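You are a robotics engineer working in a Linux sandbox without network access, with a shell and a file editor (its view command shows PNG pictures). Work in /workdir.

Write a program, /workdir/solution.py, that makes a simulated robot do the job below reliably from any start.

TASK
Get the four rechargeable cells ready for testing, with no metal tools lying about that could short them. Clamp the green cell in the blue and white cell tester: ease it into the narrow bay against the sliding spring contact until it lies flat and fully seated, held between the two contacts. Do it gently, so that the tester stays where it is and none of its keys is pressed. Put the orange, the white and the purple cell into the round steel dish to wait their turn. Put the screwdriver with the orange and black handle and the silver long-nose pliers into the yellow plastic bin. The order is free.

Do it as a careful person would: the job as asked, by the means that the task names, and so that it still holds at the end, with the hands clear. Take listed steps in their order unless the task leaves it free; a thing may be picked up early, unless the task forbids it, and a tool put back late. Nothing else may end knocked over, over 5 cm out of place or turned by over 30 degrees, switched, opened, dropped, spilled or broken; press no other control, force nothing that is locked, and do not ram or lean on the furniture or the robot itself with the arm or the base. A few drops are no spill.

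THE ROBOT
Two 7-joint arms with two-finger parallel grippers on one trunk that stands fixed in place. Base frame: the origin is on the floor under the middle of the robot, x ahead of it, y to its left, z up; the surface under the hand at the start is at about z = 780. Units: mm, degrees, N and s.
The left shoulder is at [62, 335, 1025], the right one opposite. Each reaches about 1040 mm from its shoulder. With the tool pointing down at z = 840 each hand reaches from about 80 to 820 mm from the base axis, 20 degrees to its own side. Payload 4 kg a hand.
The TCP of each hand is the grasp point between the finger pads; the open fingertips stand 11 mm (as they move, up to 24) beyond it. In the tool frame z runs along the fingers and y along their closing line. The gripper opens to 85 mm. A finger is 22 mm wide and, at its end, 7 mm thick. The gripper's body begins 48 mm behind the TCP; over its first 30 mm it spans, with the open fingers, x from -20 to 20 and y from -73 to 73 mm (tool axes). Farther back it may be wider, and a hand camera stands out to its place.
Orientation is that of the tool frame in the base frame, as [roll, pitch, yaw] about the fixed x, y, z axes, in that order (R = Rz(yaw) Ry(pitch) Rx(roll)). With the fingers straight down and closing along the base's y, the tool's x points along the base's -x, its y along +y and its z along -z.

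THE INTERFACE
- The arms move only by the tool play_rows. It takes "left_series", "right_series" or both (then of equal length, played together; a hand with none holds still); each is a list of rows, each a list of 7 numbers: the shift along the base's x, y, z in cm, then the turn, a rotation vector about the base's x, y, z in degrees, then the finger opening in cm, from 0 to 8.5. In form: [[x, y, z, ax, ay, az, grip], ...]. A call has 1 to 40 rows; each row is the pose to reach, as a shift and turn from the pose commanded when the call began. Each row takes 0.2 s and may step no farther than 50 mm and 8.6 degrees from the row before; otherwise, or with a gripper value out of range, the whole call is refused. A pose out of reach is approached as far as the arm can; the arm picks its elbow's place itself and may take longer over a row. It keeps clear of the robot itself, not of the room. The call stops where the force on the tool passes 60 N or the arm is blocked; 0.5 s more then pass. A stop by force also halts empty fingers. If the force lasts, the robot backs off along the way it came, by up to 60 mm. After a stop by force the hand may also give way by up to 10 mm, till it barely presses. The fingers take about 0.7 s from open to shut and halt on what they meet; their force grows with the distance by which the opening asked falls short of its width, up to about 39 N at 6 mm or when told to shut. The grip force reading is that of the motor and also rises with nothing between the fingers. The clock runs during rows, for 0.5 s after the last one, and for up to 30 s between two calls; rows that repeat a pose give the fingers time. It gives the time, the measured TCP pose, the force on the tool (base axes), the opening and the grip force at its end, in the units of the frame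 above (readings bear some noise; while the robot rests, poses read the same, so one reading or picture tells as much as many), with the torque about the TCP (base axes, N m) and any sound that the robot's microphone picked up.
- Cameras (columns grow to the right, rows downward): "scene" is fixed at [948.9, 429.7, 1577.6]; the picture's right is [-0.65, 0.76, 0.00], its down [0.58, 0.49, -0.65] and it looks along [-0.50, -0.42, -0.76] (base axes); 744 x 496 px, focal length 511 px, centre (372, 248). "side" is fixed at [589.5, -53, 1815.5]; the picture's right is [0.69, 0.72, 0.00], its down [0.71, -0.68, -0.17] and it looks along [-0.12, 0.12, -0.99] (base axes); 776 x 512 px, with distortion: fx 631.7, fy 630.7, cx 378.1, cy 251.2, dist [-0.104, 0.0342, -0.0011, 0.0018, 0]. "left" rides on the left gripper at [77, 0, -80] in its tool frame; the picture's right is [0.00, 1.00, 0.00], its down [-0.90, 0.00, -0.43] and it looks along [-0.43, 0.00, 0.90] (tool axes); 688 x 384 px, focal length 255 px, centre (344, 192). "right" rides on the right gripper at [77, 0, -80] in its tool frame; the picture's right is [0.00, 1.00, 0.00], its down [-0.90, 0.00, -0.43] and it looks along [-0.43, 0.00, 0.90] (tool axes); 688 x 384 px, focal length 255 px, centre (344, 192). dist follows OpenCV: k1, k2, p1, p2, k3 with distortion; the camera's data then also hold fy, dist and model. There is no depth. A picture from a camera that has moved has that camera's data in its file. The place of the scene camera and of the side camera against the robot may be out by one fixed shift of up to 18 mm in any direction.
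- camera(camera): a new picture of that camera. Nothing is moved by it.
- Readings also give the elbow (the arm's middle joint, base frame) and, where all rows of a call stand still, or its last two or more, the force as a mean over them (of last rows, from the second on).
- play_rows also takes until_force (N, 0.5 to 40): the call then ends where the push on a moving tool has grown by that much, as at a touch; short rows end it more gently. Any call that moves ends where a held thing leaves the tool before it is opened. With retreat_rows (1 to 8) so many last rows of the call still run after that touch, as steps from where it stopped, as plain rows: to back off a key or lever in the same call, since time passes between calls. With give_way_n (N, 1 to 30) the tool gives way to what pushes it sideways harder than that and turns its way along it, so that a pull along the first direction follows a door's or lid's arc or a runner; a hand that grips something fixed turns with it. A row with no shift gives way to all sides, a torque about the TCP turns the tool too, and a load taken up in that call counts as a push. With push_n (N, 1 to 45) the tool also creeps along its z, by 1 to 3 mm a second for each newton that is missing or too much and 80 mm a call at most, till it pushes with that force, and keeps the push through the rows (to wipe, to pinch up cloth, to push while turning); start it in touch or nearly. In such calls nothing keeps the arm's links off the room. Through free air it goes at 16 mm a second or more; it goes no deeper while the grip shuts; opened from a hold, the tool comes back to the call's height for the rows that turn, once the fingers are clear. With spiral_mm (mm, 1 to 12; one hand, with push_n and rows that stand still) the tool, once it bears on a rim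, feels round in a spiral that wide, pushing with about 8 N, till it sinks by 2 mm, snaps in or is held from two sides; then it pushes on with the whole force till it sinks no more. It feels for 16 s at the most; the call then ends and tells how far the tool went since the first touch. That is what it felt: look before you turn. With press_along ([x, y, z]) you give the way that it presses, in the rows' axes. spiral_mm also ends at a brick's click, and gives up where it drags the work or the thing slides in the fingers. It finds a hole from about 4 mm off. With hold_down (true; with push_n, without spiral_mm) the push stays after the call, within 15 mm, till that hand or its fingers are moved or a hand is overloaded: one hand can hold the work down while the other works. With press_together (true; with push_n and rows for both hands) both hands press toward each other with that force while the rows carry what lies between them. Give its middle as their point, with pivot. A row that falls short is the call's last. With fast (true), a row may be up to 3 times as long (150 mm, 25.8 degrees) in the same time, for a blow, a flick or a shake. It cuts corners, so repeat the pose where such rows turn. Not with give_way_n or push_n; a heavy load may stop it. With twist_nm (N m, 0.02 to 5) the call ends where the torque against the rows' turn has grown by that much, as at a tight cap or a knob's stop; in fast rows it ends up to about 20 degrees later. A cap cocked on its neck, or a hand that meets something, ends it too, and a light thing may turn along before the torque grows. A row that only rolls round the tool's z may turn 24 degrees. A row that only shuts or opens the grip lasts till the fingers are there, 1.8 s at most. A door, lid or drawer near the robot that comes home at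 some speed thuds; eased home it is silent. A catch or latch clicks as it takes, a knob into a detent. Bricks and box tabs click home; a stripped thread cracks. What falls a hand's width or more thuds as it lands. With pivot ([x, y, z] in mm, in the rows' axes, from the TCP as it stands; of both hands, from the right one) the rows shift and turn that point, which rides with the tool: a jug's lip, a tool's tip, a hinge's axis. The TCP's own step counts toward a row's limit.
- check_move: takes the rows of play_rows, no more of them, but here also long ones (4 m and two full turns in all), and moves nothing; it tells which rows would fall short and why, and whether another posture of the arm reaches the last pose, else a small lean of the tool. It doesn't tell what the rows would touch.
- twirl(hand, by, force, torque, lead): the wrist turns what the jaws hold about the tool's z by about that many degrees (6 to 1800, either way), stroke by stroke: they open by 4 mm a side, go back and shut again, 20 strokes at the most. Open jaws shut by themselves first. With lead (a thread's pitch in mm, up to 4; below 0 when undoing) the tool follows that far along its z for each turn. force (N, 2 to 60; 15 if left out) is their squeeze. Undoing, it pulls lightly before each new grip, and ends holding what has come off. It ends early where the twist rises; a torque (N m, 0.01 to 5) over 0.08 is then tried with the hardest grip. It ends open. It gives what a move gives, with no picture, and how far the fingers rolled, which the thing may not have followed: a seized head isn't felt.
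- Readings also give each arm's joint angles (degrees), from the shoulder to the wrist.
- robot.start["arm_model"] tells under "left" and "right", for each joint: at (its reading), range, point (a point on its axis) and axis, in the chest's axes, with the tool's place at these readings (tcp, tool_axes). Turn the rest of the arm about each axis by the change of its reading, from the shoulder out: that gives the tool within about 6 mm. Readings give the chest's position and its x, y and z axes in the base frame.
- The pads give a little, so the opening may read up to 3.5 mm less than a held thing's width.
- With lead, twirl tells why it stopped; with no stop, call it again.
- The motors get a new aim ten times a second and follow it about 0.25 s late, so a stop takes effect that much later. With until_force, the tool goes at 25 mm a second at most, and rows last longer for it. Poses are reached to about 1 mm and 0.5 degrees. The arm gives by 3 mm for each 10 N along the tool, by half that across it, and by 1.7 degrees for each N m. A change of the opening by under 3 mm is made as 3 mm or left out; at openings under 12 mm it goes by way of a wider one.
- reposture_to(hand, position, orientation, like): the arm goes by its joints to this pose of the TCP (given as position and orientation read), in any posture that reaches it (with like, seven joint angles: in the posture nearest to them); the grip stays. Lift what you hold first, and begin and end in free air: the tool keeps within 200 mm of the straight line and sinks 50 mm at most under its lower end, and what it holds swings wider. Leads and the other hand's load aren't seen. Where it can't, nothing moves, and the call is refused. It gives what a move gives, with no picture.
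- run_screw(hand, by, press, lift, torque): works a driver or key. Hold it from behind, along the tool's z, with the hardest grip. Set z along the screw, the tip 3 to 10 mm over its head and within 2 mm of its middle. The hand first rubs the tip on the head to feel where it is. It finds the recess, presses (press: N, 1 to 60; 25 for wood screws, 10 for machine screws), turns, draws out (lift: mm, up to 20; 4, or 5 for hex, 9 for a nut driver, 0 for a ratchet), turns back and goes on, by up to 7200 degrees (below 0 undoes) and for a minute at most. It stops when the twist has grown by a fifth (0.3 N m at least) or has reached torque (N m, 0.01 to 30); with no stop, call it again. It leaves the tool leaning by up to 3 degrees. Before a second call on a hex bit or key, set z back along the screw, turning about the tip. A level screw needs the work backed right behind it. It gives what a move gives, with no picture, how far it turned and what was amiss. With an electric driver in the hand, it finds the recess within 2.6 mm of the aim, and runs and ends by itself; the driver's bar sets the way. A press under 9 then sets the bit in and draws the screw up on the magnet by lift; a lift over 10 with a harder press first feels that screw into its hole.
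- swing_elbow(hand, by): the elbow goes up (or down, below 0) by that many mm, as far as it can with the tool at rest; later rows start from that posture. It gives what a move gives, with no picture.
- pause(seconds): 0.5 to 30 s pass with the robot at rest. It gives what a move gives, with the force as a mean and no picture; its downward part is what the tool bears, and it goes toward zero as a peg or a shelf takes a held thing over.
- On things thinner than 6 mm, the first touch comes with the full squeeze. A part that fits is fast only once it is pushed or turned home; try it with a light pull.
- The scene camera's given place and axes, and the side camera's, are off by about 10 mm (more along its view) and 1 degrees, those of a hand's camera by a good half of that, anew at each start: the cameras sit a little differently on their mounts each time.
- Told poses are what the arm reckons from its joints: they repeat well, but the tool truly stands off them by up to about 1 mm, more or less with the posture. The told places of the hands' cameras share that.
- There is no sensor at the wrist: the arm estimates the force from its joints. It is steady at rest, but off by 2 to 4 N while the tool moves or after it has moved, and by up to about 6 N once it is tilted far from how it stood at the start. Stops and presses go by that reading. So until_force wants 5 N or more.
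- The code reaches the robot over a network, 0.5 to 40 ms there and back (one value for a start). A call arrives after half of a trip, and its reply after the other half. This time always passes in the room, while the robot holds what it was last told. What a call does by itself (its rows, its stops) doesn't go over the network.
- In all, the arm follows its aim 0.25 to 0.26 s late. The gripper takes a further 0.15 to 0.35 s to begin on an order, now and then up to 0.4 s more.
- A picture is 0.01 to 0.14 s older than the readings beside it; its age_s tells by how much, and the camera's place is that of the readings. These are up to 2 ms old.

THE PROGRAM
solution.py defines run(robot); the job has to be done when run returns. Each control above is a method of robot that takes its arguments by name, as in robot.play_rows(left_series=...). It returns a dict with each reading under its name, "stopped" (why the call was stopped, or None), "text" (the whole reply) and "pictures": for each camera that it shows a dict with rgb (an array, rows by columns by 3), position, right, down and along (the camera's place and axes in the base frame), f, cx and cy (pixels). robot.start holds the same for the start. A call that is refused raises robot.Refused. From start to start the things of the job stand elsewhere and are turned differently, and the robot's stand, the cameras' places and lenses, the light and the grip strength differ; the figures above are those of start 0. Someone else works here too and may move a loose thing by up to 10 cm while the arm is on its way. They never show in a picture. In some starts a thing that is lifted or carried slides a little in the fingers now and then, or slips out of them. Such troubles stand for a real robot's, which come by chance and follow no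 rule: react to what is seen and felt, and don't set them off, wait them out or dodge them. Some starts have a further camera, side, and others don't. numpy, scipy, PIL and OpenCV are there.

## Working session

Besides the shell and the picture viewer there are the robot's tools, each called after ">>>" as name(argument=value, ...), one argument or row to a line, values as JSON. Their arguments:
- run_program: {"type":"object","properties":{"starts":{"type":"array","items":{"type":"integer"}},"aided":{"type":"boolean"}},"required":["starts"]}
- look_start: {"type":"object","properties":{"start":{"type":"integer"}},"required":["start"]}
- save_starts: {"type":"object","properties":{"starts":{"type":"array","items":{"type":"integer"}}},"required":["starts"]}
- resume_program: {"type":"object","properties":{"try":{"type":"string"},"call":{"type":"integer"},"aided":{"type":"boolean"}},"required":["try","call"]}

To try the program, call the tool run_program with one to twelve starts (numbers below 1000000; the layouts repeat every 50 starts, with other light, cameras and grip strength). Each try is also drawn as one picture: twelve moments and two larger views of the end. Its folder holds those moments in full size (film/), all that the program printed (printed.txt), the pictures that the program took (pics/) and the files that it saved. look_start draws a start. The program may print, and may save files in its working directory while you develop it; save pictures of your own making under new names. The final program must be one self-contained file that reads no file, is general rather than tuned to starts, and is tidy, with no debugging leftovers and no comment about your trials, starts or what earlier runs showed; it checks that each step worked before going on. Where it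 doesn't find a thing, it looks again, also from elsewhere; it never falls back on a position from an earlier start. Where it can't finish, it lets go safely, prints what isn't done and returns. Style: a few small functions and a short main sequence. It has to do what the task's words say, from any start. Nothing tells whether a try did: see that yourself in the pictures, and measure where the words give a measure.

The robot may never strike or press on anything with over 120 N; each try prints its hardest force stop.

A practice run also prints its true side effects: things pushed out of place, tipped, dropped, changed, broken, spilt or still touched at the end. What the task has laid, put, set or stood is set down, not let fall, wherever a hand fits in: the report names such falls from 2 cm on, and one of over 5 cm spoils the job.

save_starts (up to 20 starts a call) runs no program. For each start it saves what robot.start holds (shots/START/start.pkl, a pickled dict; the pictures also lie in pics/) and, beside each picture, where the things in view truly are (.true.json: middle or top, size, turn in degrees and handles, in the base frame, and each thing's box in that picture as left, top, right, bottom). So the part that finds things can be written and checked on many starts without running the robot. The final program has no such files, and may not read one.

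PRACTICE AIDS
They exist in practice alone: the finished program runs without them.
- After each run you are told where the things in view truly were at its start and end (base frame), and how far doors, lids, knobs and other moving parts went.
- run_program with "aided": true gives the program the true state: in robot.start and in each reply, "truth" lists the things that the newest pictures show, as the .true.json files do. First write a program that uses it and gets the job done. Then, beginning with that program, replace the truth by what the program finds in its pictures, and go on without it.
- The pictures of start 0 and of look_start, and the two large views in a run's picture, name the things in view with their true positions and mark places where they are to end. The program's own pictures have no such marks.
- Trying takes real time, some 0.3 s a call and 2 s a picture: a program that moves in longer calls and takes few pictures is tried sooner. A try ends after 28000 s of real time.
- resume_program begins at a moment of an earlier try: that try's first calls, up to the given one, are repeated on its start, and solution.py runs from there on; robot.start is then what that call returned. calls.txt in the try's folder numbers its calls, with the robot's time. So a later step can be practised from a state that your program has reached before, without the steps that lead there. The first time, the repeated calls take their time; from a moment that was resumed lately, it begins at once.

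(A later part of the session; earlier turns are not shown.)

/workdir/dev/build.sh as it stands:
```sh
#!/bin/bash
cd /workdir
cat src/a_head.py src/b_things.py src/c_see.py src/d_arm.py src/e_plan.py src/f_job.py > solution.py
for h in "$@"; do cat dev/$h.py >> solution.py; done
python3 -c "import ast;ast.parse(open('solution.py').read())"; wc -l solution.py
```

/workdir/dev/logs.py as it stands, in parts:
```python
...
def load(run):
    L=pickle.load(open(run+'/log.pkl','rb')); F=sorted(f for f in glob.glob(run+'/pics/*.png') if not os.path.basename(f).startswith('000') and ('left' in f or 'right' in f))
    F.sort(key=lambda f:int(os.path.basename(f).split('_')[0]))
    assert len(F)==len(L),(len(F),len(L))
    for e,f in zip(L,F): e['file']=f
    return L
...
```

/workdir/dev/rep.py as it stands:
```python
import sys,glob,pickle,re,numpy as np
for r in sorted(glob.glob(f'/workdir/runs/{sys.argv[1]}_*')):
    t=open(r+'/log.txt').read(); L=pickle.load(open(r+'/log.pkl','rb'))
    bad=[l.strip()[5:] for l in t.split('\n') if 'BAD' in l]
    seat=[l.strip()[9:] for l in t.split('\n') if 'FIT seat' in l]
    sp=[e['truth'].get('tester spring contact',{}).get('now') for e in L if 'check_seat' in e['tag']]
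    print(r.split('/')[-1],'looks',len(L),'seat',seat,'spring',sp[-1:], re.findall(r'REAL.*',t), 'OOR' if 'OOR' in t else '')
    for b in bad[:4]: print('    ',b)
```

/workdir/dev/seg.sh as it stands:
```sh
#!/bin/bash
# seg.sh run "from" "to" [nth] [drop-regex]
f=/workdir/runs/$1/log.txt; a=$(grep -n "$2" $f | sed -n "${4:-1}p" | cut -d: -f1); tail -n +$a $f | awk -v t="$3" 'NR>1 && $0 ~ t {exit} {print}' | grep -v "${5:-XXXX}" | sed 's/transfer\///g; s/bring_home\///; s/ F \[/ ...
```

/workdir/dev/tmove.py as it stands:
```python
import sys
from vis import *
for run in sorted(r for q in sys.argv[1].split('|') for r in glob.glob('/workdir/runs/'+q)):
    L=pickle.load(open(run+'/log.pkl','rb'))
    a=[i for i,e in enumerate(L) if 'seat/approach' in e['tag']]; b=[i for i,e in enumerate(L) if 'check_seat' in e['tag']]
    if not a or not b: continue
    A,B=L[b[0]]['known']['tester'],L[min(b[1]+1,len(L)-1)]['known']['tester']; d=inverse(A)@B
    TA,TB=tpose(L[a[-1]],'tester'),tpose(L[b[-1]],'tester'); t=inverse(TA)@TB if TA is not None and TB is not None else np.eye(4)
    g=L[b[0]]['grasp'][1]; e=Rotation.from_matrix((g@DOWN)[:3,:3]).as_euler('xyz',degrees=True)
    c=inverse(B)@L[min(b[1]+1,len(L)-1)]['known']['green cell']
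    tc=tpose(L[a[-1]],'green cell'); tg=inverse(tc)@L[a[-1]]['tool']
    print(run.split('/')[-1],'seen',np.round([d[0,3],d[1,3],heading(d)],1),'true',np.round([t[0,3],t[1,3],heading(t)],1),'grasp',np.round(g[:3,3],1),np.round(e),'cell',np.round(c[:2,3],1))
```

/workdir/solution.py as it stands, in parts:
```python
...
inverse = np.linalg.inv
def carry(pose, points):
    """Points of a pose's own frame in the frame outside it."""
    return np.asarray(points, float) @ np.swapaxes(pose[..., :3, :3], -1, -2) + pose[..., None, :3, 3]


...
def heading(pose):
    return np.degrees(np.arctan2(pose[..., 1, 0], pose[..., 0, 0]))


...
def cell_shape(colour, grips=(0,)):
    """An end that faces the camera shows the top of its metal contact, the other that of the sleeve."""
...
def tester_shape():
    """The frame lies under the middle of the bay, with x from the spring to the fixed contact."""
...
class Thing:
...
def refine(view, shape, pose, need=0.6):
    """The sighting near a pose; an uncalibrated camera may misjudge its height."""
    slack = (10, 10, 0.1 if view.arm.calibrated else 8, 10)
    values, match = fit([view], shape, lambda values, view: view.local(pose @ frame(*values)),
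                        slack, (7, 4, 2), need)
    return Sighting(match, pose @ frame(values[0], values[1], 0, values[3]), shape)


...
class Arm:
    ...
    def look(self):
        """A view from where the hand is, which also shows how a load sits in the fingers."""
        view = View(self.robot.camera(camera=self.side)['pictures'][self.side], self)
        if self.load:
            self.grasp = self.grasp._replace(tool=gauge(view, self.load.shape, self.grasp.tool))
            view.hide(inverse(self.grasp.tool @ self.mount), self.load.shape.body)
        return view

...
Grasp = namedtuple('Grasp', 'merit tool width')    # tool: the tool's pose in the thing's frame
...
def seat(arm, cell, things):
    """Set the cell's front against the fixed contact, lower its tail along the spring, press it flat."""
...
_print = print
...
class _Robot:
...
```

>>> run_program(
  starts=[62,63,64,65,66,67,68,110],
  aided=true,
)

```text
start 62: the program ran to its end; ended at 611 s after 262 calls; force stops 0; side effects: none; picture: runs/027_start62/film.png
truly, at the start (base frame, mm): green rechargeable cell middle [336.0, -25.0, 787.0], turned -58.0 degrees; cell tester bay top [464.0, -157.0, 798.0], turned -78.0 degrees; orange rechargeable cell middle [349.0, -79.0, 787.0], turned 127.0 degrees; steel parts dish middle [600.0, 116.0, 801.0], turned -1.0 degrees; white rechargeable cell middle [666.0, -94.0, 787.0], turned 95.0 degrees; purple rechargeable cell middle [413.0, -55.0, 787.0], turned -80.0 degrees; cross screwdriver middle [588.0, -31.0, 795.0], turned -8.0 degrees; hardware bin middle [355.0, 137.0, 842.0], turned 71.0 degrees; long-nose pliers middle [755.0, 187.0, 783.0], turned -177.0 degrees; tester spring contact middle [440.0,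 -162.0, 804.0], slid to -0.0 (shut 0.0, open 4.0); inlet wire middle [364.0, -293.0, 817.0]; tester off button middle [458.0, -179.0, 800.0], slid to -0.0 (shut 0.0, open 2.0); mains fan rotor middle [323.0, -253.0, 800.0], turned to -0.0 degrees (shut 0.0, open 360.0); tester zero button middle [470.0, -176.0, 800.0], slid to -0.0 (shut 0.0, open 2.0); shielding bag with spare parts middle [406.0, -180.0, 786.0], turned -90.0 degrees; earth wire middle [375.0, -283.0, 806.0]
truly, at the end (base frame, mm): green rechargeable cell middle [467.0, -156.0, 805.0], turned -79.0 degrees; cell tester bay top [467.0, -157.0, 798.0], turned -79.0 degrees; orange rechargeable cell middle [623.0, 136.0, 801.0], turned 146.0 degrees; steel parts dish middle [600.0, 116.0, 801.0], turned -1.0 degrees; white rechargeable cell middle [613.0, 83.0, 801.0], turned 145.0 degrees; purple rechargeable cell middle [586.0, 146.0, 801.0], turned 5.0 degrees; cross screwdriver middle [357.0, 149.0, 806.0], turned 140.0 degrees; hardware bin middle [355.0, 137.0, 842.0], turned 71.0 degrees; long-nose pliers middle [374.0, 148.0, 787.0], turned 80.0 degrees; red link wire middle [328.0, -510.0, 849.0]; black link wire middle [320.0, -506.0, 846.0]; red link wire middle [331.0, -499.0, 846.0]; black link wire middle [334.0, -511.0, 839.0]; yellow control board middle [273.0, -500.0, 815.0], turned -90.0 degrees; fan wire middle [366.0, -530.0, 839.0]; sensor wire middle [397.0, -432.0, 835.0]
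truly, parts that move: tester spring contact slides from 0 (shut) to 4 (open) mm: -0 at the start, -0 to 1.1 on the way, 0.5 at the end; tester off button slides from 0 (shut) to 2 (open) mm: -0 at the start, -0 to -0 on the way, -0 at the end; mains fan rotor turns from 0 (shut) to 360 (open) degrees: -0 at the start, -0 to -0 on the way, -0 at the end; tester zero button slides from 0 (shut) to 2 (open) mm: -0 at the start, -0 to -0 on the way, -0 at the end; pliers handle turns from 0 (shut) to 28 (open) degrees: -0 at the start, -0 to -0 on the way, 0 at the end; tester hold button slides from 0 (shut) to 2 (open) mm: -0 at the start, -0 to -0 on the way, -0 at the end; tester on button slides from 0 (shut) to 2 (open) mm: -0 at the start, -0 to -0 on the way, -0 at the end; tester test button slides from 0 (shut) to 2 (open) mm: -0 at the start, -0 to -0 on the way, -0 at the end

start 63: the program ran to its end; ended at 551 s after 232 calls; force stops 0; side effects: none; picture: runs/027_start63/film.png
truly, at the start (base frame, mm): green rechargeable cell middle [376.0, 28.0, 787.0], turned -139.0 degrees; cell tester bay top [514.0, -157.0, 798.0], turned -78.0 degrees; orange rechargeable cell middle [346.0, -85.0, 787.0], turned -109.0 degrees; steel parts dish middle [670.0, 160.0, 801.0], turned -90.0 degrees; white rechargeable cell middle [700.0, -100.0, 787.0], turned -90.0 degrees; purple rechargeable cell middle [508.0, -47.0, 787.0], turned -177.0 degrees; cross screwdriver middle [615.0, 30.0, 795.0], turned 177.0 degrees; hardware bin middle [435.0, 165.0, 842.0], turned -90.0 degrees; long-nose pliers middle [810.0, 174.0, 783.0], turned 9.0 degrees; tester off button middle [508.0, -179.0, 800.0], slid to -0.0 (shut 0.0, open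 2.0); tester zero button middle [520.0, -176.0, 800.0], slid to -0.0 (shut 0.0, open 2.0); tester hold button middle [532.0, -175.0, 800.0], slid to -0.0 (shut 0.0, open 2.0); tester test button middle [545.0, -173.0, 800.0], slid to -0.0 (shut 0.0, open 2.0); shielding bag with spare parts middle [456.0, -179.0, 786.0], turned -90.0 degrees; tester on button middle [559.0, -171.0, 800.0], slid to -0.0 (shut 0.0, open 2.0); blue and white cell tester middle [555.0, -159.0, 795.0], turned -90.0 degrees
truly, at the end (base frame, mm): green rechargeable cell middle [514.0, -157.0, 805.0], turned -78.0 degrees; cell tester bay top [514.0, -158.0, 798.0], turned -78.0 degrees; orange rechargeable cell middle [691.0, 137.0, 801.0], turned -95.0 degrees; steel parts dish middle [670.0, 160.0, 801.0], turned -90.0 degrees; white rechargeable cell middle [650.0, 136.0, 801.0], turned -16.0 degrees; purple rechargeable cell middle [700.0, 171.0, 801.0], turned -115.0 degrees; cross screwdriver middle [428.0, 109.0, 792.0], turned -4.0 degrees; hardware bin middle [435.0, 165.0, 842.0], turned -90.0 degrees; long-nose pliers middle [446.0, 183.0, 787.0], turned 88.0 degrees; black link wire middle [370.0, -506.0, 846.0]; red link wire middle [378.0, -510.0, 849.0]; red link wire middle [381.0, -499.0, 846.0]; yellow control board middle [323.0, -500.0, 815.0], turned -90.0 degrees; black link wire middle [384.0, -511.0, 839.0]; fan wire middle [416.0, -530.0, 839.0]; black aluminium charger case middle [331.0, -485.0, 802.0], turned -90.0 degrees
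truly, parts that move: tester off button slides from 0 (shut) to 2 (open) mm: -0 at the start, -0 to -0 on the way, -0 at the end; tester zero button slides from 0 (shut) to 2 (open) mm: -0 at the start, -0 to -0 on the way, -0 at the end; tester hold button slides from 0 (shut) to 2 (open) mm: -0 at the start, -0 to -0 on the way, -0 at the end; tester test button slides from 0 (shut) to 2 (open) mm: -0 at the start, -0 to -0 on the way, -0 at the end; tester on button slides from 0 (shut) to 2 (open) mm: -0 at the start, -0 to -0 on the way, -0 at the end; pliers handle turns from 0 (shut) to 28 (open) degrees: -0 at the start, -0 to 1.8 on the way, 1.1 at the end; mains fan rotor turns from 0 (shut) to 360 (open) degrees: -0 at the start, -0 to -0 on the way, -0 at the end; tester spring contact slides from 0 (shut) to 4 (open) mm: -0 at the start, -0 to 1.1 on the way, 0.4 at the end

start 64: the program ran to its end; ended at 514 s after 218 calls; force stops 0; side effects: none; picture: runs/027_start64/film.png
truly, at the start (base frame, mm): green rechargeable cell middle [322.0, -75.0, 787.0], turned -123.0 degrees; cell tester bay top [464.0, -207.0, 798.0], turned -78.0 degrees; orange rechargeable cell middle [292.0, -132.0, 787.0], turned 142.0 degrees; steel parts dish middle [620.0, 110.0, 801.0], turned -90.0 degrees; white rechargeable cell middle [631.0, -135.0, 787.0], turned 8.0 degrees; purple rechargeable cell middle [420.0, -110.0, 787.0], turned -90.0 degrees; cross screwdriver middle [606.0, -41.0, 795.0], turned 22.0 degrees; hardware bin middle [385.0, 115.0, 842.0], turned -90.0 degrees; long-nose pliers middle [792.0, 80.0, 783.0], turned 174.0 degrees; inlet wire middle [364.0, -343.0, 817.0]; earth wire middle [375.0, -333.0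, 806.0]; brown live wire middle [362.0, -346.0, 806.0]; tester off button middle [458.0, -229.0, 800.0], slid to -0.0 (shut 0.0, open 2.0); mains fan rotor middle [323.0, -303.0, 800.0], turned to -0.0 degrees (shut 0.0, open 360.0); tester zero button middle [470.0, -226.0, 800.0], slid to -0.0 (shut 0.0, open 2.0); tester hold button middle [482.0, -225.0, 800.0], slid to -0.0 (shut 0.0, open 2.0)
truly, at the end (base frame, mm): green rechargeable cell middle [465.0, -207.0, 805.0], turned 102.0 degrees; cell tester bay top [464.0, -207.0, 798.0], turned -78.0 degrees; orange rechargeable cell middle [627.0, 145.0, 801.0], turned -41.0 degrees; steel parts dish middle [620.0, 110.0, 801.0], turned -90.0 degrees; white rechargeable cell middle [590.0, 98.0, 801.0], turned 58.0 degrees; purple rechargeable cell middle [645.0, 109.0, 801.0], turned -61.0 degrees; cross screwdriver middle [389.0, 120.0, 800.0], turned 15.0 degrees; hardware bin middle [385.0, 115.0, 842.0], turned -90.0 degrees; long-nose pliers middle [361.0, 127.0, 787.0], turned -104.0 degrees; black link wire middle [320.0, -556.0, 846.0]; red link wire middle [328.0, -560.0, 849.0]; red link wire middle [331.0, -549.0, 846.0]; black link wire middle [334.0, -561.0, 839.0]; yellow control board middle [273.0, -550.0, 815.0], turned -90.0 degrees; sensor wire middle [397.0, -482.0, 835.0]; fan wire middle [366.0, -580.0, 839.0]
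truly, parts that move: tester off button slides from 0 (shut) to 2 (open) mm: -0 at the start, -0 to -0 on the way, -0 at the end; mains fan rotor turns from 0 (shut) to 360 (open) degrees: -0 at the start, -0 to -0 on the way, -0 at the end; tester zero button slides from 0 (shut) to 2 (open) mm: -0 at the start, -0 to -0 on the way, -0 at the end; tester hold button slides from 0 (shut) to 2 (open) mm: -0 at the start, -0 to -0 on the way, -0 at the end; pliers handle turns from 0 (shut) to 28 (open) degrees: -0 at the start, -0 to 0.3 on the way, -0 at the end; tester test button slides from 0 (shut) to 2 (open) mm: -0 at the start, -0 to -0 on the way, -0 at the end; tester on button slides from 0 (shut) to 2 (open) mm: -0 at the start, -0 to -0 on the way, -0 at the end; tester spring contact slides from 0 (shut) to 4 (open) mm: -0 at the start, -0 to 0.5 on the way, 0.5 at the end

start 65: the program ran to its end; ended at 546 s after 228 calls; force stops 0; side effects: none; picture: runs/027_start65/film.png
truly, at the start (base frame, mm): green rechargeable cell middle [312.0, 17.0, 787.0], turned -115.0 degrees; cell tester bay top [464.0, -107.0, 798.0], turned -78.0 degrees; orange rechargeable cell middle [338.0, -42.0, 787.0], turned -53.0 degrees; steel parts dish middle [620.0, 210.0, 801.0], turned -90.0 degrees; white rechargeable cell middle [646.0, -40.0, 787.0], turned 8.0 degrees; purple rechargeable cell middle [420.0, -10.0, 787.0], turned -90.0 degrees; cross screwdriver middle [580.0, 60.0, 795.0], turned -10.0 degrees; hardware bin middle [367.0, 216.0, 842.0], turned -104.0 degrees; long-nose pliers middle [760.0, 140.0, 783.0], turned 0.0 degrees; tester off button middle [458.0, -129.0, 800.0], slid to -0.0 (shut 0.0, open 2.0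); tester zero button middle [470.0, -126.0, 800.0], slid to -0.0 (shut 0.0, open 2.0); tester hold button middle [482.0, -125.0, 800.0], slid to -0.0 (shut 0.0, open 2.0); tester test button middle [495.0, -123.0, 800.0], slid to -0.0 (shut 0.0, open 2.0); tester on button middle [509.0, -121.0, 800.0], slid to -0.0 (shut 0.0, open 2.0); blue and white cell tester middle [505.0, -110.0, 795.0], turned -90.0 degrees; shielding bag with spare parts middle [406.0, -130.0, 786.0], turned -90.0 degrees
truly, at the end (base frame, mm): green rechargeable cell middle [464.0, -107.0, 805.0], turned -78.0 degrees; cell tester bay top [464.0, -107.0, 798.0], turned -78.0 degrees; orange rechargeable cell middle [589.0, 204.0, 801.0], turned 106.0 degrees; steel parts dish middle [620.0, 210.0, 801.0], turned -90.0 degrees; white rechargeable cell middle [627.0, 233.0, 801.0], turned 107.0 degrees; purple rechargeable cell middle [638.0, 181.0, 801.0], turned 7.0 degrees; cross screwdriver middle [354.0, 187.0, 799.0], turned -39.0 degrees; hardware bin middle [367.0, 216.0, 842.0], turned -104.0 degrees; long-nose pliers middle [385.0, 219.0, 787.0], turned 53.0 degrees; red link wire middle [328.0, -460.0, 849.0]; black link wire middle [320.0, -456.0, 846.0]; red link wire middle [331.0, -449.0, 846.0]; black link wire middle [334.0, -461.0, 839.0]; yellow control board middle [273.0, -450.0, 815.0], turned -90.0 degrees; fan wire middle [366.0, -480.0, 839.0]; red meter wire middle [375.0, -486.0, 835.0]
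truly, parts that move: tester off button slides from 0 (shut) to 2 (open) mm: -0 at the start, -0 to -0 on the way, -0 at the end; tester zero button slides from 0 (shut) to 2 (open) mm: -0 at the start, -0 to -0 on the way, -0 at the end; tester hold button slides from 0 (shut) to 2 (open) mm: -0 at the start, -0 to -0 on the way, -0 at the end; tester test button slides from 0 (shut) to 2 (open) mm: -0 at the start, -0 to -0 on the way, -0 at the end; tester on button slides from 0 (shut) to 2 (open) mm: -0 at the start, -0 to -0 on the way, -0 at the end; pliers handle turns from 0 (shut) to 28 (open) degrees: -0 at the start, -0 to -0 on the way, -0 at the end; alcohol spray trigger turns from 0 (shut) to 20 (open) degrees: -0 at the start, -0 to -0 on the way, -0 at the end; mains fan rotor turns from 0 (shut) to 360 (open) degrees: -0 at the start, -0 to -0 on the way, -0 at the end

start 66: the program ran to its end; ended at 555 s after 234 calls; force stops 0; side effects: none; picture: runs/027_start66/film.png
truly, at the start (base frame, mm): green rechargeable cell middle [267.0, 20.0, 787.0], turned 140.0 degrees; cell tester bay top [414.0, -157.0, 798.0], turned -78.0 degrees; orange rechargeable cell middle [285.0, -75.0, 787.0], turned 176.0 degrees; steel parts dish middle [562.0, 169.0, 801.0], turned -39.0 degrees; white rechargeable cell middle [611.0, -99.0, 787.0], turned -165.0 degrees; purple rechargeable cell middle [389.0, -69.0, 787.0], turned 126.0 degrees; cross screwdriver middle [530.0, 10.0, 795.0], turned -10.0 degrees; hardware bin middle [305.0, 166.0, 842.0], turned -73.0 degrees; long-nose pliers middle [734.0, 71.0, 783.0], turned 10.0 degrees; tester off button middle [408.0, -179.0, 800.0], slid to -0.0 (shut 0.0, open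 2.0); tester zero button middle [420.0, -176.0, 800.0], slid to -0.0 (shut 0.0, open 2.0); tester hold button middle [432.0, -175.0, 800.0], slid to -0.0 (shut 0.0, open 2.0); tester test button middle [445.0, -173.0, 800.0], slid to -0.0 (shut 0.0, open 2.0); inlet wire middle [314.0, -293.0, 817.0]; shielding bag with spare parts middle [356.0, -179.0, 786.0], turned -90.0 degrees; blue and white cell tester middle [455.0, -159.0, 795.0], turned -90.0 degrees
truly, at the end (base frame, mm): green rechargeable cell middle [414.0, -161.0, 805.0], turned 104.0 degrees; cell tester bay top [414.0, -161.0, 798.0], turned -76.0 degrees; orange rechargeable cell middle [585.0, 152.0, 801.0], turned 112.0 degrees; steel parts dish middle [562.0, 169.0, 801.0], turned -39.0 degrees; white rechargeable cell middle [534.0, 159.0, 801.0], turned 92.0 degrees; purple rechargeable cell middle [584.0, 200.0, 801.0], turned -88.0 degrees; cross screwdriver middle [312.0, 147.0, 804.0], turned -7.0 degrees; hardware bin middle [305.0, 166.0, 842.0], turned -74.0 degrees; long-nose pliers middle [291.0, 144.0, 787.0], turned -76.0 degrees; red link wire middle [278.0, -510.0, 849.0]; black link wire middle [270.0, -506.0, 846.0]; red link wire middle [281.0, -499.0, 846.0]; black link wire middle [284.0, -511.0, 839.0]; fan wire middle [316.0, -530.0, 839.0]; sensor wire middle [347.0, -432.0, 835.0]; red meter wire middle [325.0, -536.0, 835.0]
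truly, parts that move: tester off button slides from 0 (shut) to 2 (open) mm: -0 at the start, -0 to -0 on the way, -0 at the end; tester zero button slides from 0 (shut) to 2 (open) mm: -0 at the start, -0 to -0 on the way, -0 at the end; tester hold button slides from 0 (shut) to 2 (open) mm: -0 at the start, -0 to -0 on the way, -0 at the end; tester test button slides from 0 (shut) to 2 (open) mm: -0 at the start, -0 to -0 on the way, -0 at the end; pliers handle turns from 0 (shut) to 28 (open) degrees: -0 at the start, -0 to -0 on the way, 0 at the end; mains fan rotor turns from 0 (shut) to 360 (open) degrees: -0 at the start, -0 to -0 on the way, -0 at the end; tester on button slides from 0 (shut) to 2 (open) mm: -0 at the start, -0 to -0 on the way, -0 at the end; tester spring contact slides from 0 (shut) to 4 (open) mm: -0 at the start, -0 to 0.7 on the way, 0.4 at the end

start 67: the program ran to its end; ended at 539 s after 232 calls; force stops 0; side effects: none; picture: runs/027_start67/film.png
truly, at the start (base frame, mm): green rechargeable cell middle [365.0, 59.0, 787.0], turned 65.0 degrees; cell tester bay top [464.0, -107.0, 798.0], turned -78.0 degrees; orange rechargeable cell middle [336.0, -37.0, 787.0], turned 141.0 degrees; steel parts dish middle [620.0, 210.0, 801.0], turned -90.0 degrees; white rechargeable cell middle [630.0, -40.0, 787.0], turned -21.0 degrees; purple rechargeable cell middle [420.0, -10.0, 787.0], turned -90.0 degrees; cross screwdriver middle [530.0, 38.0, 795.0], turned 2.0 degrees; hardware bin middle [385.0, 215.0, 842.0], turned -90.0 degrees; long-nose pliers middle [760.0, 140.0, 783.0], turned 0.0 degrees; inlet wire middle [364.0, -243.0, 817.0]; tester off button middle [458.0, -129.0, 800.0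], slid to -0.0 (shut 0.0, open 2.0); tester zero button middle [470.0, -126.0, 800.0], slid to -0.0 (shut 0.0, open 2.0); tester hold button middle [482.0, -125.0, 800.0], slid to -0.0 (shut 0.0, open 2.0); earth wire middle [375.0, -233.0, 806.0]; tester test button middle [495.0, -123.0, 800.0], slid to -0.0 (shut 0.0, open 2.0); tester on button middle [509.0, -121.0, 800.0], slid to -0.0 (shut 0.0, open 2.0)
truly, at the end (base frame, mm): green rechargeable cell middle [465.0, -106.0, 805.0], turned 102.0 degrees; cell tester bay top [465.0, -106.0, 798.0], turned -78.0 degrees; orange rechargeable cell middle [649.0, 204.0, 801.0], turned -151.0 degrees; steel parts dish middle [620.0, 210.0, 801.0], turned -90.0 degrees; white rechargeable cell middle [629.0, 242.0, 801.0], turned 110.0 degrees; purple rechargeable cell middle [602.0, 177.0, 801.0], turned -70.0 degrees; cross screwdriver middle [385.0, 183.0, 800.0], turned -18.0 degrees; hardware bin middle [385.0, 215.0, 842.0], turned -90.0 degrees; long-nose pliers middle [399.0, 232.0, 787.0], turned 86.0 degrees; red link wire middle [328.0, -460.0, 849.0]; black link wire middle [320.0, -456.0, 846.0]; red link wire middle [331.0, -449.0, 846.0]; black link wire middle [334.0, -461.0, 839.0]; yellow control board middle [273.0, -450.0, 815.0], turned -90.0 degrees; fan wire middle [366.0, -480.0, 839.0]; red meter wire middle [375.0, -486.0, 835.0]
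truly, parts that move: tester off button slides from 0 (shut) to 2 (open) mm: -0 at the start, -0 to -0 on the way, -0 at the end; tester zero button slides from 0 (shut) to 2 (open) mm: -0 at the start, -0 to -0 on the way, -0 at the end; tester hold button slides from 0 (shut) to 2 (open) mm: -0 at the start, -0 to -0 on the way, -0 at the end; tester test button slides from 0 (shut) to 2 (open) mm: -0 at the start, -0 to -0 on the way, -0 at the end; tester on button slides from 0 (shut) to 2 (open) mm: -0 at the start, -0 to -0 on the way, -0 at the end; pliers handle turns from 0 (shut) to 28 (open) degrees: -0 at the start, -0 to -0 on the way, -0 at the end; mains fan rotor turns from 0 (shut) to 360 (open) degrees: -0 at the start, -0 to -0 on the way, -0 at the end; tester spring contact slides from 0 (shut) to 4 (open) mm: -0 at the start, -0 to 0.4 on the way, 0.4 at the end
screwdriver: it has slipped from the fingers

start 68: the program ran to its end; ended at 513 s after 220 calls; force stops 0; side effects: none; picture: runs/027_start68/film.png
truly, at the start (base frame, mm): green rechargeable cell middle [267.0, -27.0, 787.0], turned 80.0 degrees; cell tester bay top [414.0, -207.0, 798.0], turned -78.0 degrees; orange rechargeable cell middle [287.0, -112.0, 787.0], turned -150.0 degrees; steel parts dish middle [545.0, 124.0, 801.0], turned 47.0 degrees; white rechargeable cell middle [600.0, -150.0, 787.0], turned -90.0 degrees; purple rechargeable cell middle [353.0, -94.0, 787.0], turned 7.0 degrees; cross screwdriver middle [541.0, -77.0, 795.0], turned -20.0 degrees; hardware bin middle [300.0, 115.0, 842.0], turned -95.0 degrees; long-nose pliers middle [792.0, 155.0, 783.0], turned 69.0 degrees; tester off button middle [408.0, -229.0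, 800.0], slid to -0.0 (shut 0.0, open 2.0); tester zero button middle [420.0, -226.0, 800.0], slid to -0.0 (shut 0.0, open 2.0); inlet wire middle [314.0, -343.0, 817.0]; tester hold button middle [432.0, -225.0, 800.0], slid to -0.0 (shut 0.0, open 2.0); tester test button middle [445.0, -223.0, 800.0], slid to -0.0 (shut 0.0, open 2.0); shielding bag with spare parts middle [356.0, -230.0, 786.0], turned -90.0 degrees; earth wire middle [325.0, -333.0, 806.0]
truly, at the end (base frame, mm): green rechargeable cell middle [415.0, -207.0, 805.0], turned 102.0 degrees; cell tester bay top [415.0, -207.0, 798.0], turned -78.0 degrees; orange rechargeable cell middle [566.0, 102.0, 801.0], turned -91.0 degrees; steel parts dish middle [545.0, 124.0, 801.0], turned 47.0 degrees; white rechargeable cell middle [571.0, 141.0, 801.0], turned -110.0 degrees; purple rechargeable cell middle [508.0, 116.0, 801.0], turned 50.0 degrees; cross screwdriver middle [293.0, 83.0, 799.0], turned -30.0 degrees; hardware bin middle [300.0, 115.0, 842.0], turned -95.0 degrees; long-nose pliers middle [316.0, 119.0, 787.0], turned 62.0 degrees; red link wire middle [278.0, -560.0, 849.0]; red link wire middle [281.0, -549.0, 846.0]; black link wire middle [270.0, -556.0, 846.0]; sensor wire middle [347.0, -482.0, 835.0]; black link wire middle [284.0, -561.0, 839.0]; fan wire middle [316.0, -580.0, 839.0]; red meter wire middle [325.0, -586.0, 835.0]
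truly, parts that move: tester off button slides from 0 (shut) to 2 (open) mm: -0 at the start, -0 to -0 on the way, -0 at the end; tester zero button slides from 0 (shut) to 2 (open) mm: -0 at the start, -0 to -0 on the way, -0 at the end; tester hold button slides from 0 (shut) to 2 (open) mm: -0 at the start, -0 to -0 on the way, -0 at the end; tester test button slides from 0 (shut) to 2 (open) mm: -0 at the start, -0 to -0 on the way, -0 at the end; pliers handle turns from 0 (shut) to 28 (open) degrees: -0 at the start, -0 to -0 on the way, -0 at the end; tester on button slides from 0 (shut) to 2 (open) mm: -0 at the start, -0 to -0 on the way, -0 at the end; alcohol spray trigger turns from 0 (shut) to 20 (open) degrees: -0 at the start, -0 to -0 on the way, -0 at the end; tester spring contact slides from 0 (shut) to 4 (open) mm: -0 at the start, -0 to 0.6 on the way, 0.5 at the end
white cell: it has slid in the fingers

start 110: the program ran to its end; ended at 541 s after 223 calls; force stops 0; side effects: none; picture: runs/027_start110/film.png
truly, at the start (base frame, mm): green rechargeable cell middle [317.0, -34.0, 787.0], turned 155.0 degrees; cell tester bay top [464.0, -157.0, 798.0], turned -78.0 degrees; orange rechargeable cell middle [340.0, -96.0, 787.0], turned -138.0 degrees; steel parts dish middle [620.0, 160.0, 801.0], turned -90.0 degrees; white rechargeable cell middle [646.0, -113.0, 787.0], turned 76.0 degrees; purple rechargeable cell middle [446.0, -59.0, 787.0], turned -19.0 degrees; cross screwdriver middle [580.0, 10.0, 795.0], turned -10.0 degrees; hardware bin middle [383.0, 175.0, 842.0], turned 87.0 degrees; long-nose pliers middle [770.0, 31.0, 783.0], turned 180.0 degrees; inlet wire middle [364.0, -293.0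, 817.0]; mains fan rotor middle [323.0, -253.0, 800.0], turned to -0.0 degrees (shut 0.0, open 360.0); earth wire middle [375.0, -283.0, 806.0]; black mains panel middle [317.0, -257.0, 799.0], turned -90.0 degrees; tester off button middle [458.0, -179.0, 800.0], slid to -0.0 (shut 0.0, open 2.0); shielding bag with spare parts middle [406.0, -180.0, 786.0], turned -90.0 degrees; tester zero button middle [470.0, -176.0, 800.0], slid to -0.0 (shut 0.0, open 2.0)
truly, at the end (base frame, mm): green rechargeable cell middle [465.0, -156.0, 805.0], turned 102.0 degrees; cell tester bay top [465.0, -157.0, 798.0], turned -78.0 degrees; orange rechargeable cell middle [649.0, 160.0, 801.0], turned -49.0 degrees; steel parts dish middle [620.0, 160.0, 801.0], turned -90.0 degrees; white rechargeable cell middle [606.0, 129.0, 801.0], turned -168.0 degrees; purple rechargeable cell middle [604.0, 192.0, 801.0], turned 172.0 degrees; cross screwdriver middle [383.0, 185.0, 799.0], turned 161.0 degrees; hardware bin middle [383.0, 175.0, 842.0], turned 87.0 degrees; long-nose pliers middle [383.0, 193.0, 787.0], turned -93.0 degrees; red link wire middle [328.0, -510.0, 849.0]; black link wire middle [320.0, -506.0, 846.0]; red link wire middle [331.0, -499.0, 846.0]; black link wire middle [334.0, -511.0, 839.0]; yellow control board middle [273.0, -500.0, 815.0], turned -90.0 degrees; fan wire middle [366.0, -530.0, 839.0]; sensor wire middle [397.0, -432.0, 835.0]
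truly, parts that move: mains fan rotor turns from 0 (shut) to 360 (open) degrees: -0 at the start, -0 to -0 on the way, -0 at the end; tester off button slides from 0 (shut) to 2 (open) mm: -0 at the start, -0 to -0 on the way, -0 at the end; tester zero button slides from 0 (shut) to 2 (open) mm: -0 at the start, -0 to -0 on the way, -0 at the end; pliers handle turns from 0 (shut) to 28 (open) degrees: -0 at the start, -0 to 2.7 on the way, 2.4 at the end; tester hold button slides from 0 (shut) to 2 (open) mm: -0 at the start, -0 to -0 on the way, -0 at the end; tester on button slides from 0 (shut) to 2 (open) mm: -0 at the start, -0 to -0 on the way, -0 at the end; tester test button slides from 0 (shut) to 2 (open) mm: -0 at the start, -0 to -0 on the way, -0 at the end; tester spring contact slides from 0 (shut) to 4 (open) mm: -0 at the start, -0 to 0.5 on the way, 0.5 at the end
pliers: it has slid in the fingers
```

```bash
cd /workdir; python3 dev/rep.py 027 | grep -v "tester 0.9\|bin 0.[89]"; (cd dev; python3 tmove.py '027_*'); dev/seg.sh 027_start66 "JOB green" "recheck" 1 "SPOT \(bin\)" | tail -n +14 | head -48
```

```text
027_start110 looks 59 seat ['[ 1.42 -0.06 -0.9  -0.04 -0.09] 0.92'] spring [0.5] ['REAL 494.6 CPU 65.0'] 
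027_start62 looks 64 seat ['[-1.4  1.2  5.6  0.2 13.7] 0.95', '[-0.74 -0.34 -0.46 -0.06  0.7 ] 0.92'] spring [0.5] ['REAL 526.4 CPU 61.5'] 
     screwdriver 0.68 [395.5 108.7 783.5] 138.1 err [ 2.7  6.1 -7.5] -1.9 BAD JUMP 7
027_start63 looks 61 seat ['[ 0.19  0.08 -0.86 -0.47 -0.02] 0.88'] spring [0.4] ['REAL 469.6 CPU 58.4'] 
     white cell 0.58 [648.  134.1 794. ] -115.1 err [-2.4  1.4  0. ] -9.1 BAD
027_start64 looks 57 seat ['[ 1.06 -0.54 -0.53  0.05  0.29] 0.86'] spring [0.5] ['REAL 475.1 CPU 53.2'] 
     pliers 0.65 [387.  138.4 783.5] 2.5 err [-6.  -1.1  0. ] 3.1 BAD  open1
027_start65 looks 61 seat ['[-0.59 -0.15 -0.72  0.22  0.16] 0.85'] spring [0.5] ['REAL 466.4 CPU 53.7'] 
027_start66 looks 61 seat ['[ 1.36  0.02 -1.22  0.05 -0.16] 0.86'] spring [0.4] ['REAL 482.3 CPU 55.5'] 
     orange cell 0.76 [284.8 -75.  780. ] 92.4 err [-0.  -0.2  0. ] 6.4 BAD
027_start67 looks 59 seat ['[ 1.64  0.14 -1.71 -1.01  0.4 ] 0.87'] spring [0.4] ['REAL 495.3 CPU 60.9'] 
027_start68 looks 58 seat ['[ 1.03 -0.63 -0.32  0.21  0.06] 0.89'] spring [0.5] ['REAL 483.7 CPU 53.3'] 
027_start110 seen [ 0.7  0.7 -0. ] true [ 1.  -0.2 -0. ] grasp [ 0.4 -0.  28.1] [  0.   0. 180.] cell [ 1.4 -0.1]
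027_start62 seen [ 4.6 -0.2 -0.7] true [-1.2 -0.8 -0. ] grasp [ 0.9 -0.  27. ] [-0.  4. -0.] cell [-3.   1.2]
027_start63 seen [-0.6 -0.6  0. ] true [-0.2 -1.  -0. ] grasp [ 1.8  0.  27.5] [-0.  3.  0.] cell [0.2 0.1]
027_start64 seen [ 0.8 -0.1  0.1] true [ 0. -0. -0.] grasp [-0.2 -0.  27.4] [-0. -0. -0.] cell [ 1.  -0.5]
027_start65 seen [-0.2 -0.2 -0. ] true [ 0.  0. -0.] grasp [ 1.4  0.  26.7] [-0.  4. -0.] cell [-0.6 -0.2]
027_start66 seen [-1.2 -4.2  1.8] true [-0.8 -3.9  2. ] grasp [ 5.8 -0.  28.4] [-0. 16. -0.] cell [1.4 0. ]
027_start67 seen [ 0.4 -0.2 -0.1] true [ 1.2  0.8 -0. ] grasp [-0.7 -0.  28.2] [-0.  0.  0.] cell [1.6 0.1]
027_start68 seen [ 1.5  0.1 -0.1] true [ 1.  -0.2 -0. ] grasp [-1.   1.8 28.1] [-5.  0. -0.] cell [ 1.  -0.6]
 SPOT pliers 0.00 
 437.9 right pick_up [264.1 16.6 847. ] gap 30.4 [-0.1 1. 0.7] j7 -37.2 
 440.0 right pick_up/lower [264. 16.3 807.2] gap 30.4 [-0.8 0.5 2. ] j7 -41.9 
 441.7 right pick_up/set_grip [264.1 16.3 807.1] gap 14.3 [-0.8 0.5 1.8] j7 -41.9 
 443.1 right pick_up/lift [263.5 16.2 851.6] gap 14.3 [ 0.4 0.9 -0.5] j7 -38.9 
 444.5 right pick_up/lift [344.3 16.6 877.4] gap 14.3 [-1.2 0.1 -0.6] j7 -21.8 
 445.6 right lift/rise [343.7 16.1 907.2] gap 14.3 [-0.6 0.7 -0.9] j7 -18.8 
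 446.7 right lift/rise [343.7 16.9 990.3] gap 14.3 [-1.2 0. -0.5] j7 -11.8 
LOOK 52 pick_up/lift/look
 FIT gauge [-0.53 -1.08 0.17] 0.89
 448.4 right approach/travel/swing [ 411.3 -157.8 989.8] gap 14.3 [ 0.5 1.3 -0.2] j7 -20.7 
LOOK 53 seat/approach/confirm/look
 FIT gauge [0.02 0.24 0.74] 0.94
 SPOT tester 0.96 [ 414. -157.1 780. ] 11.8 err [-0. -0. 0.] 0.3 
 453.7 right approach/lower [ 410.7 -157.4 873.5] gap 14.3 [0.5 0.5 1.6] j7 -25.6 
LOOK 54 seat/approach/confirm/look
 FIT gauge [ 0.45 -0.74 0.21] 0.88
 SPOT tester 0.97 [ 414.3 -156.9 780. ] 11.8 err [0.3 0. 0. ] 0.3 
 454.6 right seat [ 411.6 -157.3 859.9] gap 14.3 [0.1 0.7 0. ] j7 -27.4 
 456.1 right seat/lower [ 411.4 -157.9 833.8] gap 14.3 [0. 0.7 1.1] j7 -28.9 
 457.8 right seat [ 416.2 -156.1 834. ] gap 14.3 [-1.4 0.3 1.7] j7 -28.7 
 459.1 right seat [ 415.6 -156.5 831.5] gap 14.3 [-0.6 0.5 2.2] j7 -31.2 
 460.4 right seat [ 413.6 -156.9 830.4] gap 14.3 [0.3 1.1 1.5] j7 -37.4 
 461.9 right seat [ 411.1 -157.9 830.4] gap 14.3 [1.6 1.8 4.9] j7 -37.6 
 463.6 right release/set_grip [ 409.9 -158.5 830.1] gap 22.0 [-0.7 1.1 4.9] j7 -37.7 
 464.7 right seat [ 409.7 -158. 854.9] gap 22.0 [-0.8 1.2 0.1] j7 -35.1 
 466.6 right press/set_grip [ 409.8 -158. 854.8] gap 0.0 [-0.9 1.2 0.2] j7 -35.1 
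 467.5 right seat/press [ 421. -155.6 848.4] gap 0.0 [-1.1 1.7 1. ] j7 -24.7 
 469.6 right seat/press [ 421.4 -155.9 835.7] gap 0.0 [-1.3 1.5 8.1] j7 -25.3 
 470.5 right seat/press [ 421. -155.9 848.3] gap 0.0 [-0.9 -0.1 -0.3] j7 -24.6 
 471.2 right seat/press [ 408.1 -157.9 848.1] gap 0.0 [-0.6 -0.8 0. ] j7 -25.3 
 473.3 right seat/press [ 408. -158.5 835.4] gap 0.0 [-0.7 1.2 7.1] j7 -25.8 
 474.2 right seat/press [ 407. -158.5 848.5] gap 0.0 [ 0.3 -0.4 -0.6] j7 -25.1 
 475.4 right press/rise [ 407.8 -158.7 878. ] gap 0.0 [-0.1 -0.4 0.3] j7 -23.7 
 476.4 right press/rise [ 407.5 -158.3 990.1] gap 0.0 [ 0.1 1.2 -2.2] j7 -19.6 
 478.8 right press/set_grip [ 407.4 -158.3 990.1] gap 85.1 [-0.4 0.4 -1.1] j7 -19.6 
 483.3 right check_seat/travel/swing [ 414.3 -157.2 989.7] gap 85.1 [ 1. 1. -0.1] j7 -97.2 
 489.2 right travel/lower [ 414.5 -156.9 854.6] gap 85.1 [-0.1 0.5 0.4] j7 -95.9 
LOOK 55 seat/check_seat/look
 490.4 right swing/rise [ 414. -157.1 885.6] gap 85.1 [ 0.8 1.2 -0.4] j7 -97.0 
 491.4 right swing/rise [ 413.6 -156.6 990.8] gap 85.1 [ 1.1 -0.2 -0.2] j7 -97.1 
 500.0 right check_seat/travel/swing [ 414.5 -156.6 989.7] gap 85.1 [0.9 0.9 0.2] j7 59.4 
 505.9 right travel/lower [ 414.4 -157.2 854.7] gap 85.1 [-0.4 0.4 1.9] j7 50.9 
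LOOK 56 seat/check_seat/look
 SPOT tester 0.98 [ 414. -161.3 780. ] 13.6 err [-0.1 -0.3 0. ] 0.1 
 FIT seat [ 1.36 0.02 -1.22 0.05 -0.16] 0.86
 507.2 right swing/rise [ 413.8 -157.2 885.4] gap 85.1 [0.7 2. 0.5] j7 52.9 
 508.3 right swing/rise [ 414.4 -157.5 990.6] gap 85.1 [-0.1 0.7 0. ] j7 59.5 
```

```bash
cd /workdir; grep " 45[34]\.[0-9] " runs/027_start66/calls.txt; cat > dev/mk_seat.py <<'E'
import sys,pickle,numpy as np,subprocess
run,extra=sys.argv[1],(sys.argv[2] if len(sys.argv)>2 else '')
L=pickle.load(open(f'/workdir/runs/{run}/log.pkl','rb'))
i=[k for k,e in enumerate(L) if 'seat/approach' in e['tag']][0]; e=L[i]
subprocess.run('/workdir/dev/build.sh tr hook_log',shell=True)
open('/workdir/solution.py','a').write(f'''
def run(robot):
    robot = _Robot(robot)
    left, arm = Arm(robot, 'left'), Arm(robot, 'right'); left.other, arm.other = arm, left; left.parked = True
    tester = Thing('tester', tester_shape()); cell = Thing('green cell', cell_shape('green'), home=tester)
    arm.mount, arm.calibrated, arm.grip = np.array({e['mount'].tolist()}), True, 0
    tester.pose = T0 = np.array({e['known']['tester'].tolist()}); cell.origin = cell.pose = np.array({e['known']['green cell'].tolist()})
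    arm.load, arm.grasp = cell, Grasp(0, np.array({e['grasp'][1].tolist()}), 14)
    move0 = Arm.move
    def move(self, *a, **k):
        r = move0(self, *a, **k); g = self.grasp; v = self.look(); self.grasp = g; s = refine(v, tester.shape, T0, 0.3); d = inverse(T0) @ s.pose
        t = _TRUTH.get('cell tester bay'); c = _TRUTH.get('green rechargeable cell'); sp = _TRUTH.get('tester spring contact')
        _print(np.round((inverse(T0) @ self.pose)[:3, 3], 1), 'gap', self.gap, self.reply['right_force'], 'seen', np.round([d[0, 3], d[1, 3], heading(d)], 1), round(s.match, 2), t and t['top'][:2], c and (np.round(carry(inverse(T0), [c['centre']])[0], 1), c['tilt']), sp and sp['now'])
        return r
    Arm.move = move
    globals()['check_seat'] = lambda *a: None
    {extra}
    seat(arm, cell, [tester, cell])
''')
E
python3 dev/mk_seat.py 027_start66; grep " 448\.[0-9] " runs/027_start66/calls.txt
```

```text
191 453.7 s play_rows
192 453.7 s camera
193 454.6 s play_rows
1088 solution.py
189 448.4 s reposture_to
190 448.4 s camera
```

>>> resume_program(
  try="027_start66",
  call=190,
  aided=true,
)

```text
start 66: the program ran to its end; ended at 482 s after 41 calls; force stops 0; side effects: none; picture: runs/028_start66/film.png
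truly, at the start (base frame, mm): green rechargeable cell middle [267.0, 20.0, 787.0], turned 140.0 degrees; cell tester bay top [414.0, -157.0, 798.0], turned -78.0 degrees; orange rechargeable cell middle [285.0, -75.0, 787.0], turned 176.0 degrees; steel parts dish middle [562.0, 169.0, 801.0], turned -39.0 degrees; white rechargeable cell middle [611.0, -99.0, 787.0], turned -165.0 degrees; purple rechargeable cell middle [389.0, -69.0, 787.0], turned 126.0 degrees; cross screwdriver middle [530.0, 10.0, 795.0], turned -10.0 degrees; hardware bin middle [305.0, 166.0, 842.0], turned -73.0 degrees; long-nose pliers middle [734.0, 71.0, 783.0], turned 10.0 degrees; tester off button middle [408.0, -179.0, 800.0], slid to -0.0 (shut 0.0, open 2.0); tester zero button middle [420.0, -176.0, 800.0], slid to -0.0 (shut 0.0, open 2.0); tester hold button middle [432.0, -175.0, 800.0], slid to -0.0 (shut 0.0, open 2.0); tester test button middle [445.0, -173.0, 800.0], slid to -0.0 (shut 0.0, open 2.0); inlet wire middle [314.0, -293.0, 817.0]; shielding bag with spare parts middle [356.0, -179.0, 786.0], turned -90.0 degrees; blue and white cell tester middle [455.0, -159.0, 795.0], turned -90.0 degrees
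truly, at the end (base frame, mm): green rechargeable cell middle [415.0, -156.0, 805.0], turned 102.0 degrees; cell tester bay top [415.0, -157.0, 798.0], turned -78.0 degrees; orange rechargeable cell middle [585.0, 152.0, 801.0], turned 112.0 degrees; steel parts dish middle [562.0, 169.0, 801.0], turned -39.0 degrees; white rechargeable cell middle [534.0, 159.0, 801.0], turned 92.0 degrees; purple rechargeable cell middle [584.0, 200.0, 801.0], turned -88.0 degrees; cross screwdriver middle [312.0, 147.0, 804.0], turned -7.0 degrees; hardware bin middle [305.0, 166.0, 842.0], turned -74.0 degrees; long-nose pliers middle [291.0, 144.0, 787.0], turned -76.0 degrees; tester off button middle [409.0, -178.0, 800.0], slid to -0.0 (shut 0.0, open 2.0); tester zero button middle [421.0, -176.0, 800.0], slid to -0.0 (shut 0.0, open 2.0); tester hold button middle [433.0, -174.0, 800.0], slid to -0.0 (shut 0.0, open 2.0); tester test button middle [446.0, -172.0, 800.0], slid to -0.0 (shut 0.0, open 2.0); tester on button middle [460.0, -170.0, 800.0], slid to -0.0 (shut 0.0, open 2.0); blue and white cell tester middle [456.0, -159.0, 795.0], turned -90.0 degrees; grey trimmer knob middle [404.0, -209.0, 783.0], turned -90.0 degrees
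truly, parts that move: tester off button slides from 0 (shut) to 2 (open) mm: -0 at the start, -0 to -0 on the way, -0 at the end; tester zero button slides from 0 (shut) to 2 (open) mm: -0 at the start, -0 to -0 on the way, -0 at the end; tester hold button slides from 0 (shut) to 2 (open) mm: -0 at the start, -0 to -0 on the way, -0 at the end; tester test button slides from 0 (shut) to 2 (open) mm: -0 at the start, -0 to -0 on the way, -0 at the end; pliers handle turns from 0 (shut) to 28 (open) degrees: -0 at the start, -0 to -0 on the way, 0 at the end; mains fan rotor turns from 0 (shut) to 360 (open) degrees: -0 at the start, -0 to -0 on the way, -0 at the end; tester spring contact slides from 0 (shut) to 4 (open) mm: -0 at the start, -0 to 0.5 on the way, 0.5 at the end; tester on button slides from 0 (shut) to 2 (open) mm: -0 at the start, -0 to -0 on the way, -0 at the end
[-3.5 -0.1 93.4] gap 14.3 [0.5, 0.8, 0.7] seen [ 0.  -0.1 -0. ] 0.97 [414.0, -157.0] (array([-4.4, -0.3, 71. ]), 15) None
[-2.6 -0.1 80.1] gap 14.3 [0.0, 1.2, 0.9] seen [-0.  -0.2  0. ] 0.97 [414.0, -157.0] (array([-2.2,  0.3, 58. ]), 14) None
[-2.8 -0.1 54. ] gap 14.3 [0.1, 0.4, 1.8] seen [-0.  -0.1 -0.1] 0.91 [414.0, -157.0] (array([-3.2,  0.5, 32. ]), 14) None
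[ 1.5  0.1 54.5] gap 14.3 [0.0, -0.1, 2.1] seen [ 1.2 -0.1 -0.2] 0.91 [415.0, -157.0] (array([ 0.9,  0.6, 32. ]), 14) None
[ 1.5  0.2 51.5] gap 14.3 [-0.5, 0.7, 3.6] seen [ 3.3  0.6 -0.4] 0.93 [417.0, -156.0] (array([ 2.9,  0.2, 29. ]), 10) None
[-0.7  0.1 50.2] gap 14.3 [-0.7, 0.1, 3.0] seen [ 3.1  0.8 -0.3] 0.93 [417.0, -156.0] (array([ 2.9,  0.2, 28. ]), 4) None
[-3.1 -0.2 50.2] gap 14.3 [1.1, 1.7, 3.4] seen [ 0.7  0.5 -0.1] 0.93 [414.0, -157.0] (array([ 0.9,  0.6, 28. ]), 4) None
[-3.8  0.1 49.1] gap 22.9 [-0.3, 1.3, 0.6] seen [ 0.9  0.6 -0. ] 0.88 [415.0, -157.0] (array([ 0.7, -0.4, 28. ]), 3) None
[-4.   0.3 74.9] gap 22.4 [0.5, 0.6, -0.9] seen [0.5 0.5 0. ] 0.93 [414.0, -157.0] (array([ 0.7, -0.4, 28. ]), 3) None
[-4.   0.3 74.9] gap 0.0 [0.5, 0.7, -0.8] seen [0.5 0.5 0.1] 0.96 [414.0, -157.0] (array([ 0.7, -0.4, 28. ]), 3) None
[ 7.3  0.5 68. ] gap 0.0 [-0.2, 0.2, 0.8] seen [0.6 0.5 0.1] 0.95 [414.0, -157.0] (array([ 0.7, -0.4, 28. ]), 3) None
[ 7.9 -0.1 55.6] gap 0.0 [0.0, 0.5, 4.6] seen [0.8 0.5 0.1] 0.97 [415.0, -157.0] (array([ 0.9,  0.6, 25. ]), 1) None
[ 7.1 -0.1 68.6] gap 0.0 [0.1, -0.4, -0.1] seen [0.8 0.3 0. ] 0.95 [415.0, -157.0] (array([ 0.9,  0.6, 25. ]), 1) None
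[-6.7 -0.1 68.7] gap 0.0 [-0.4, 0.8, 0.5] seen [0.7 0.5 0.1] 0.92 [415.0, -157.0] (array([ 0.9,  0.6, 25. ]), 1) None
[-6.3 -0.1 55.6] gap 0.0 [-1.6, -0.8, 6.8] seen [0.8 0.5 0.1] 0.9 [415.0, -157.0] (array([ 0.9,  0.6, 25. ]), 2) None
[-6.7 -0.2 68.1] gap 0.0 [-0.5, 0.0, -0.8] seen [0.6 0.2 0.1] 0.93 [415.0, -157.0] (array([ 0.9,  0.6, 25. ]), 2) None
[-6.5 -0.4 98.7] gap 0.0 [0.3, 0.7, -0.4] seen [0.8 0.4 0.1] 0.96 [415.0, -157.0] (array([ 0.9,  0.6, 25. ]), 2) 0.5
[ -6.9  -0.4 210.3] gap 0.0 [0.5, 0.8, -1.1] seen [0.4 0.2 0. ] 0.94 [415.0, -157.0] (array([ 0.9,  0.6, 25. ]), 2) 0.5
[-6.900e+00 -1.000e-01  2.102e+02] gap 84.7 [0.5, 0.8, -1.1] seen [0.8 0.3 0.1] 0.93 [415.0, -157.0] (array([ 0.9,  0.6, 25. ]), 2) None
```

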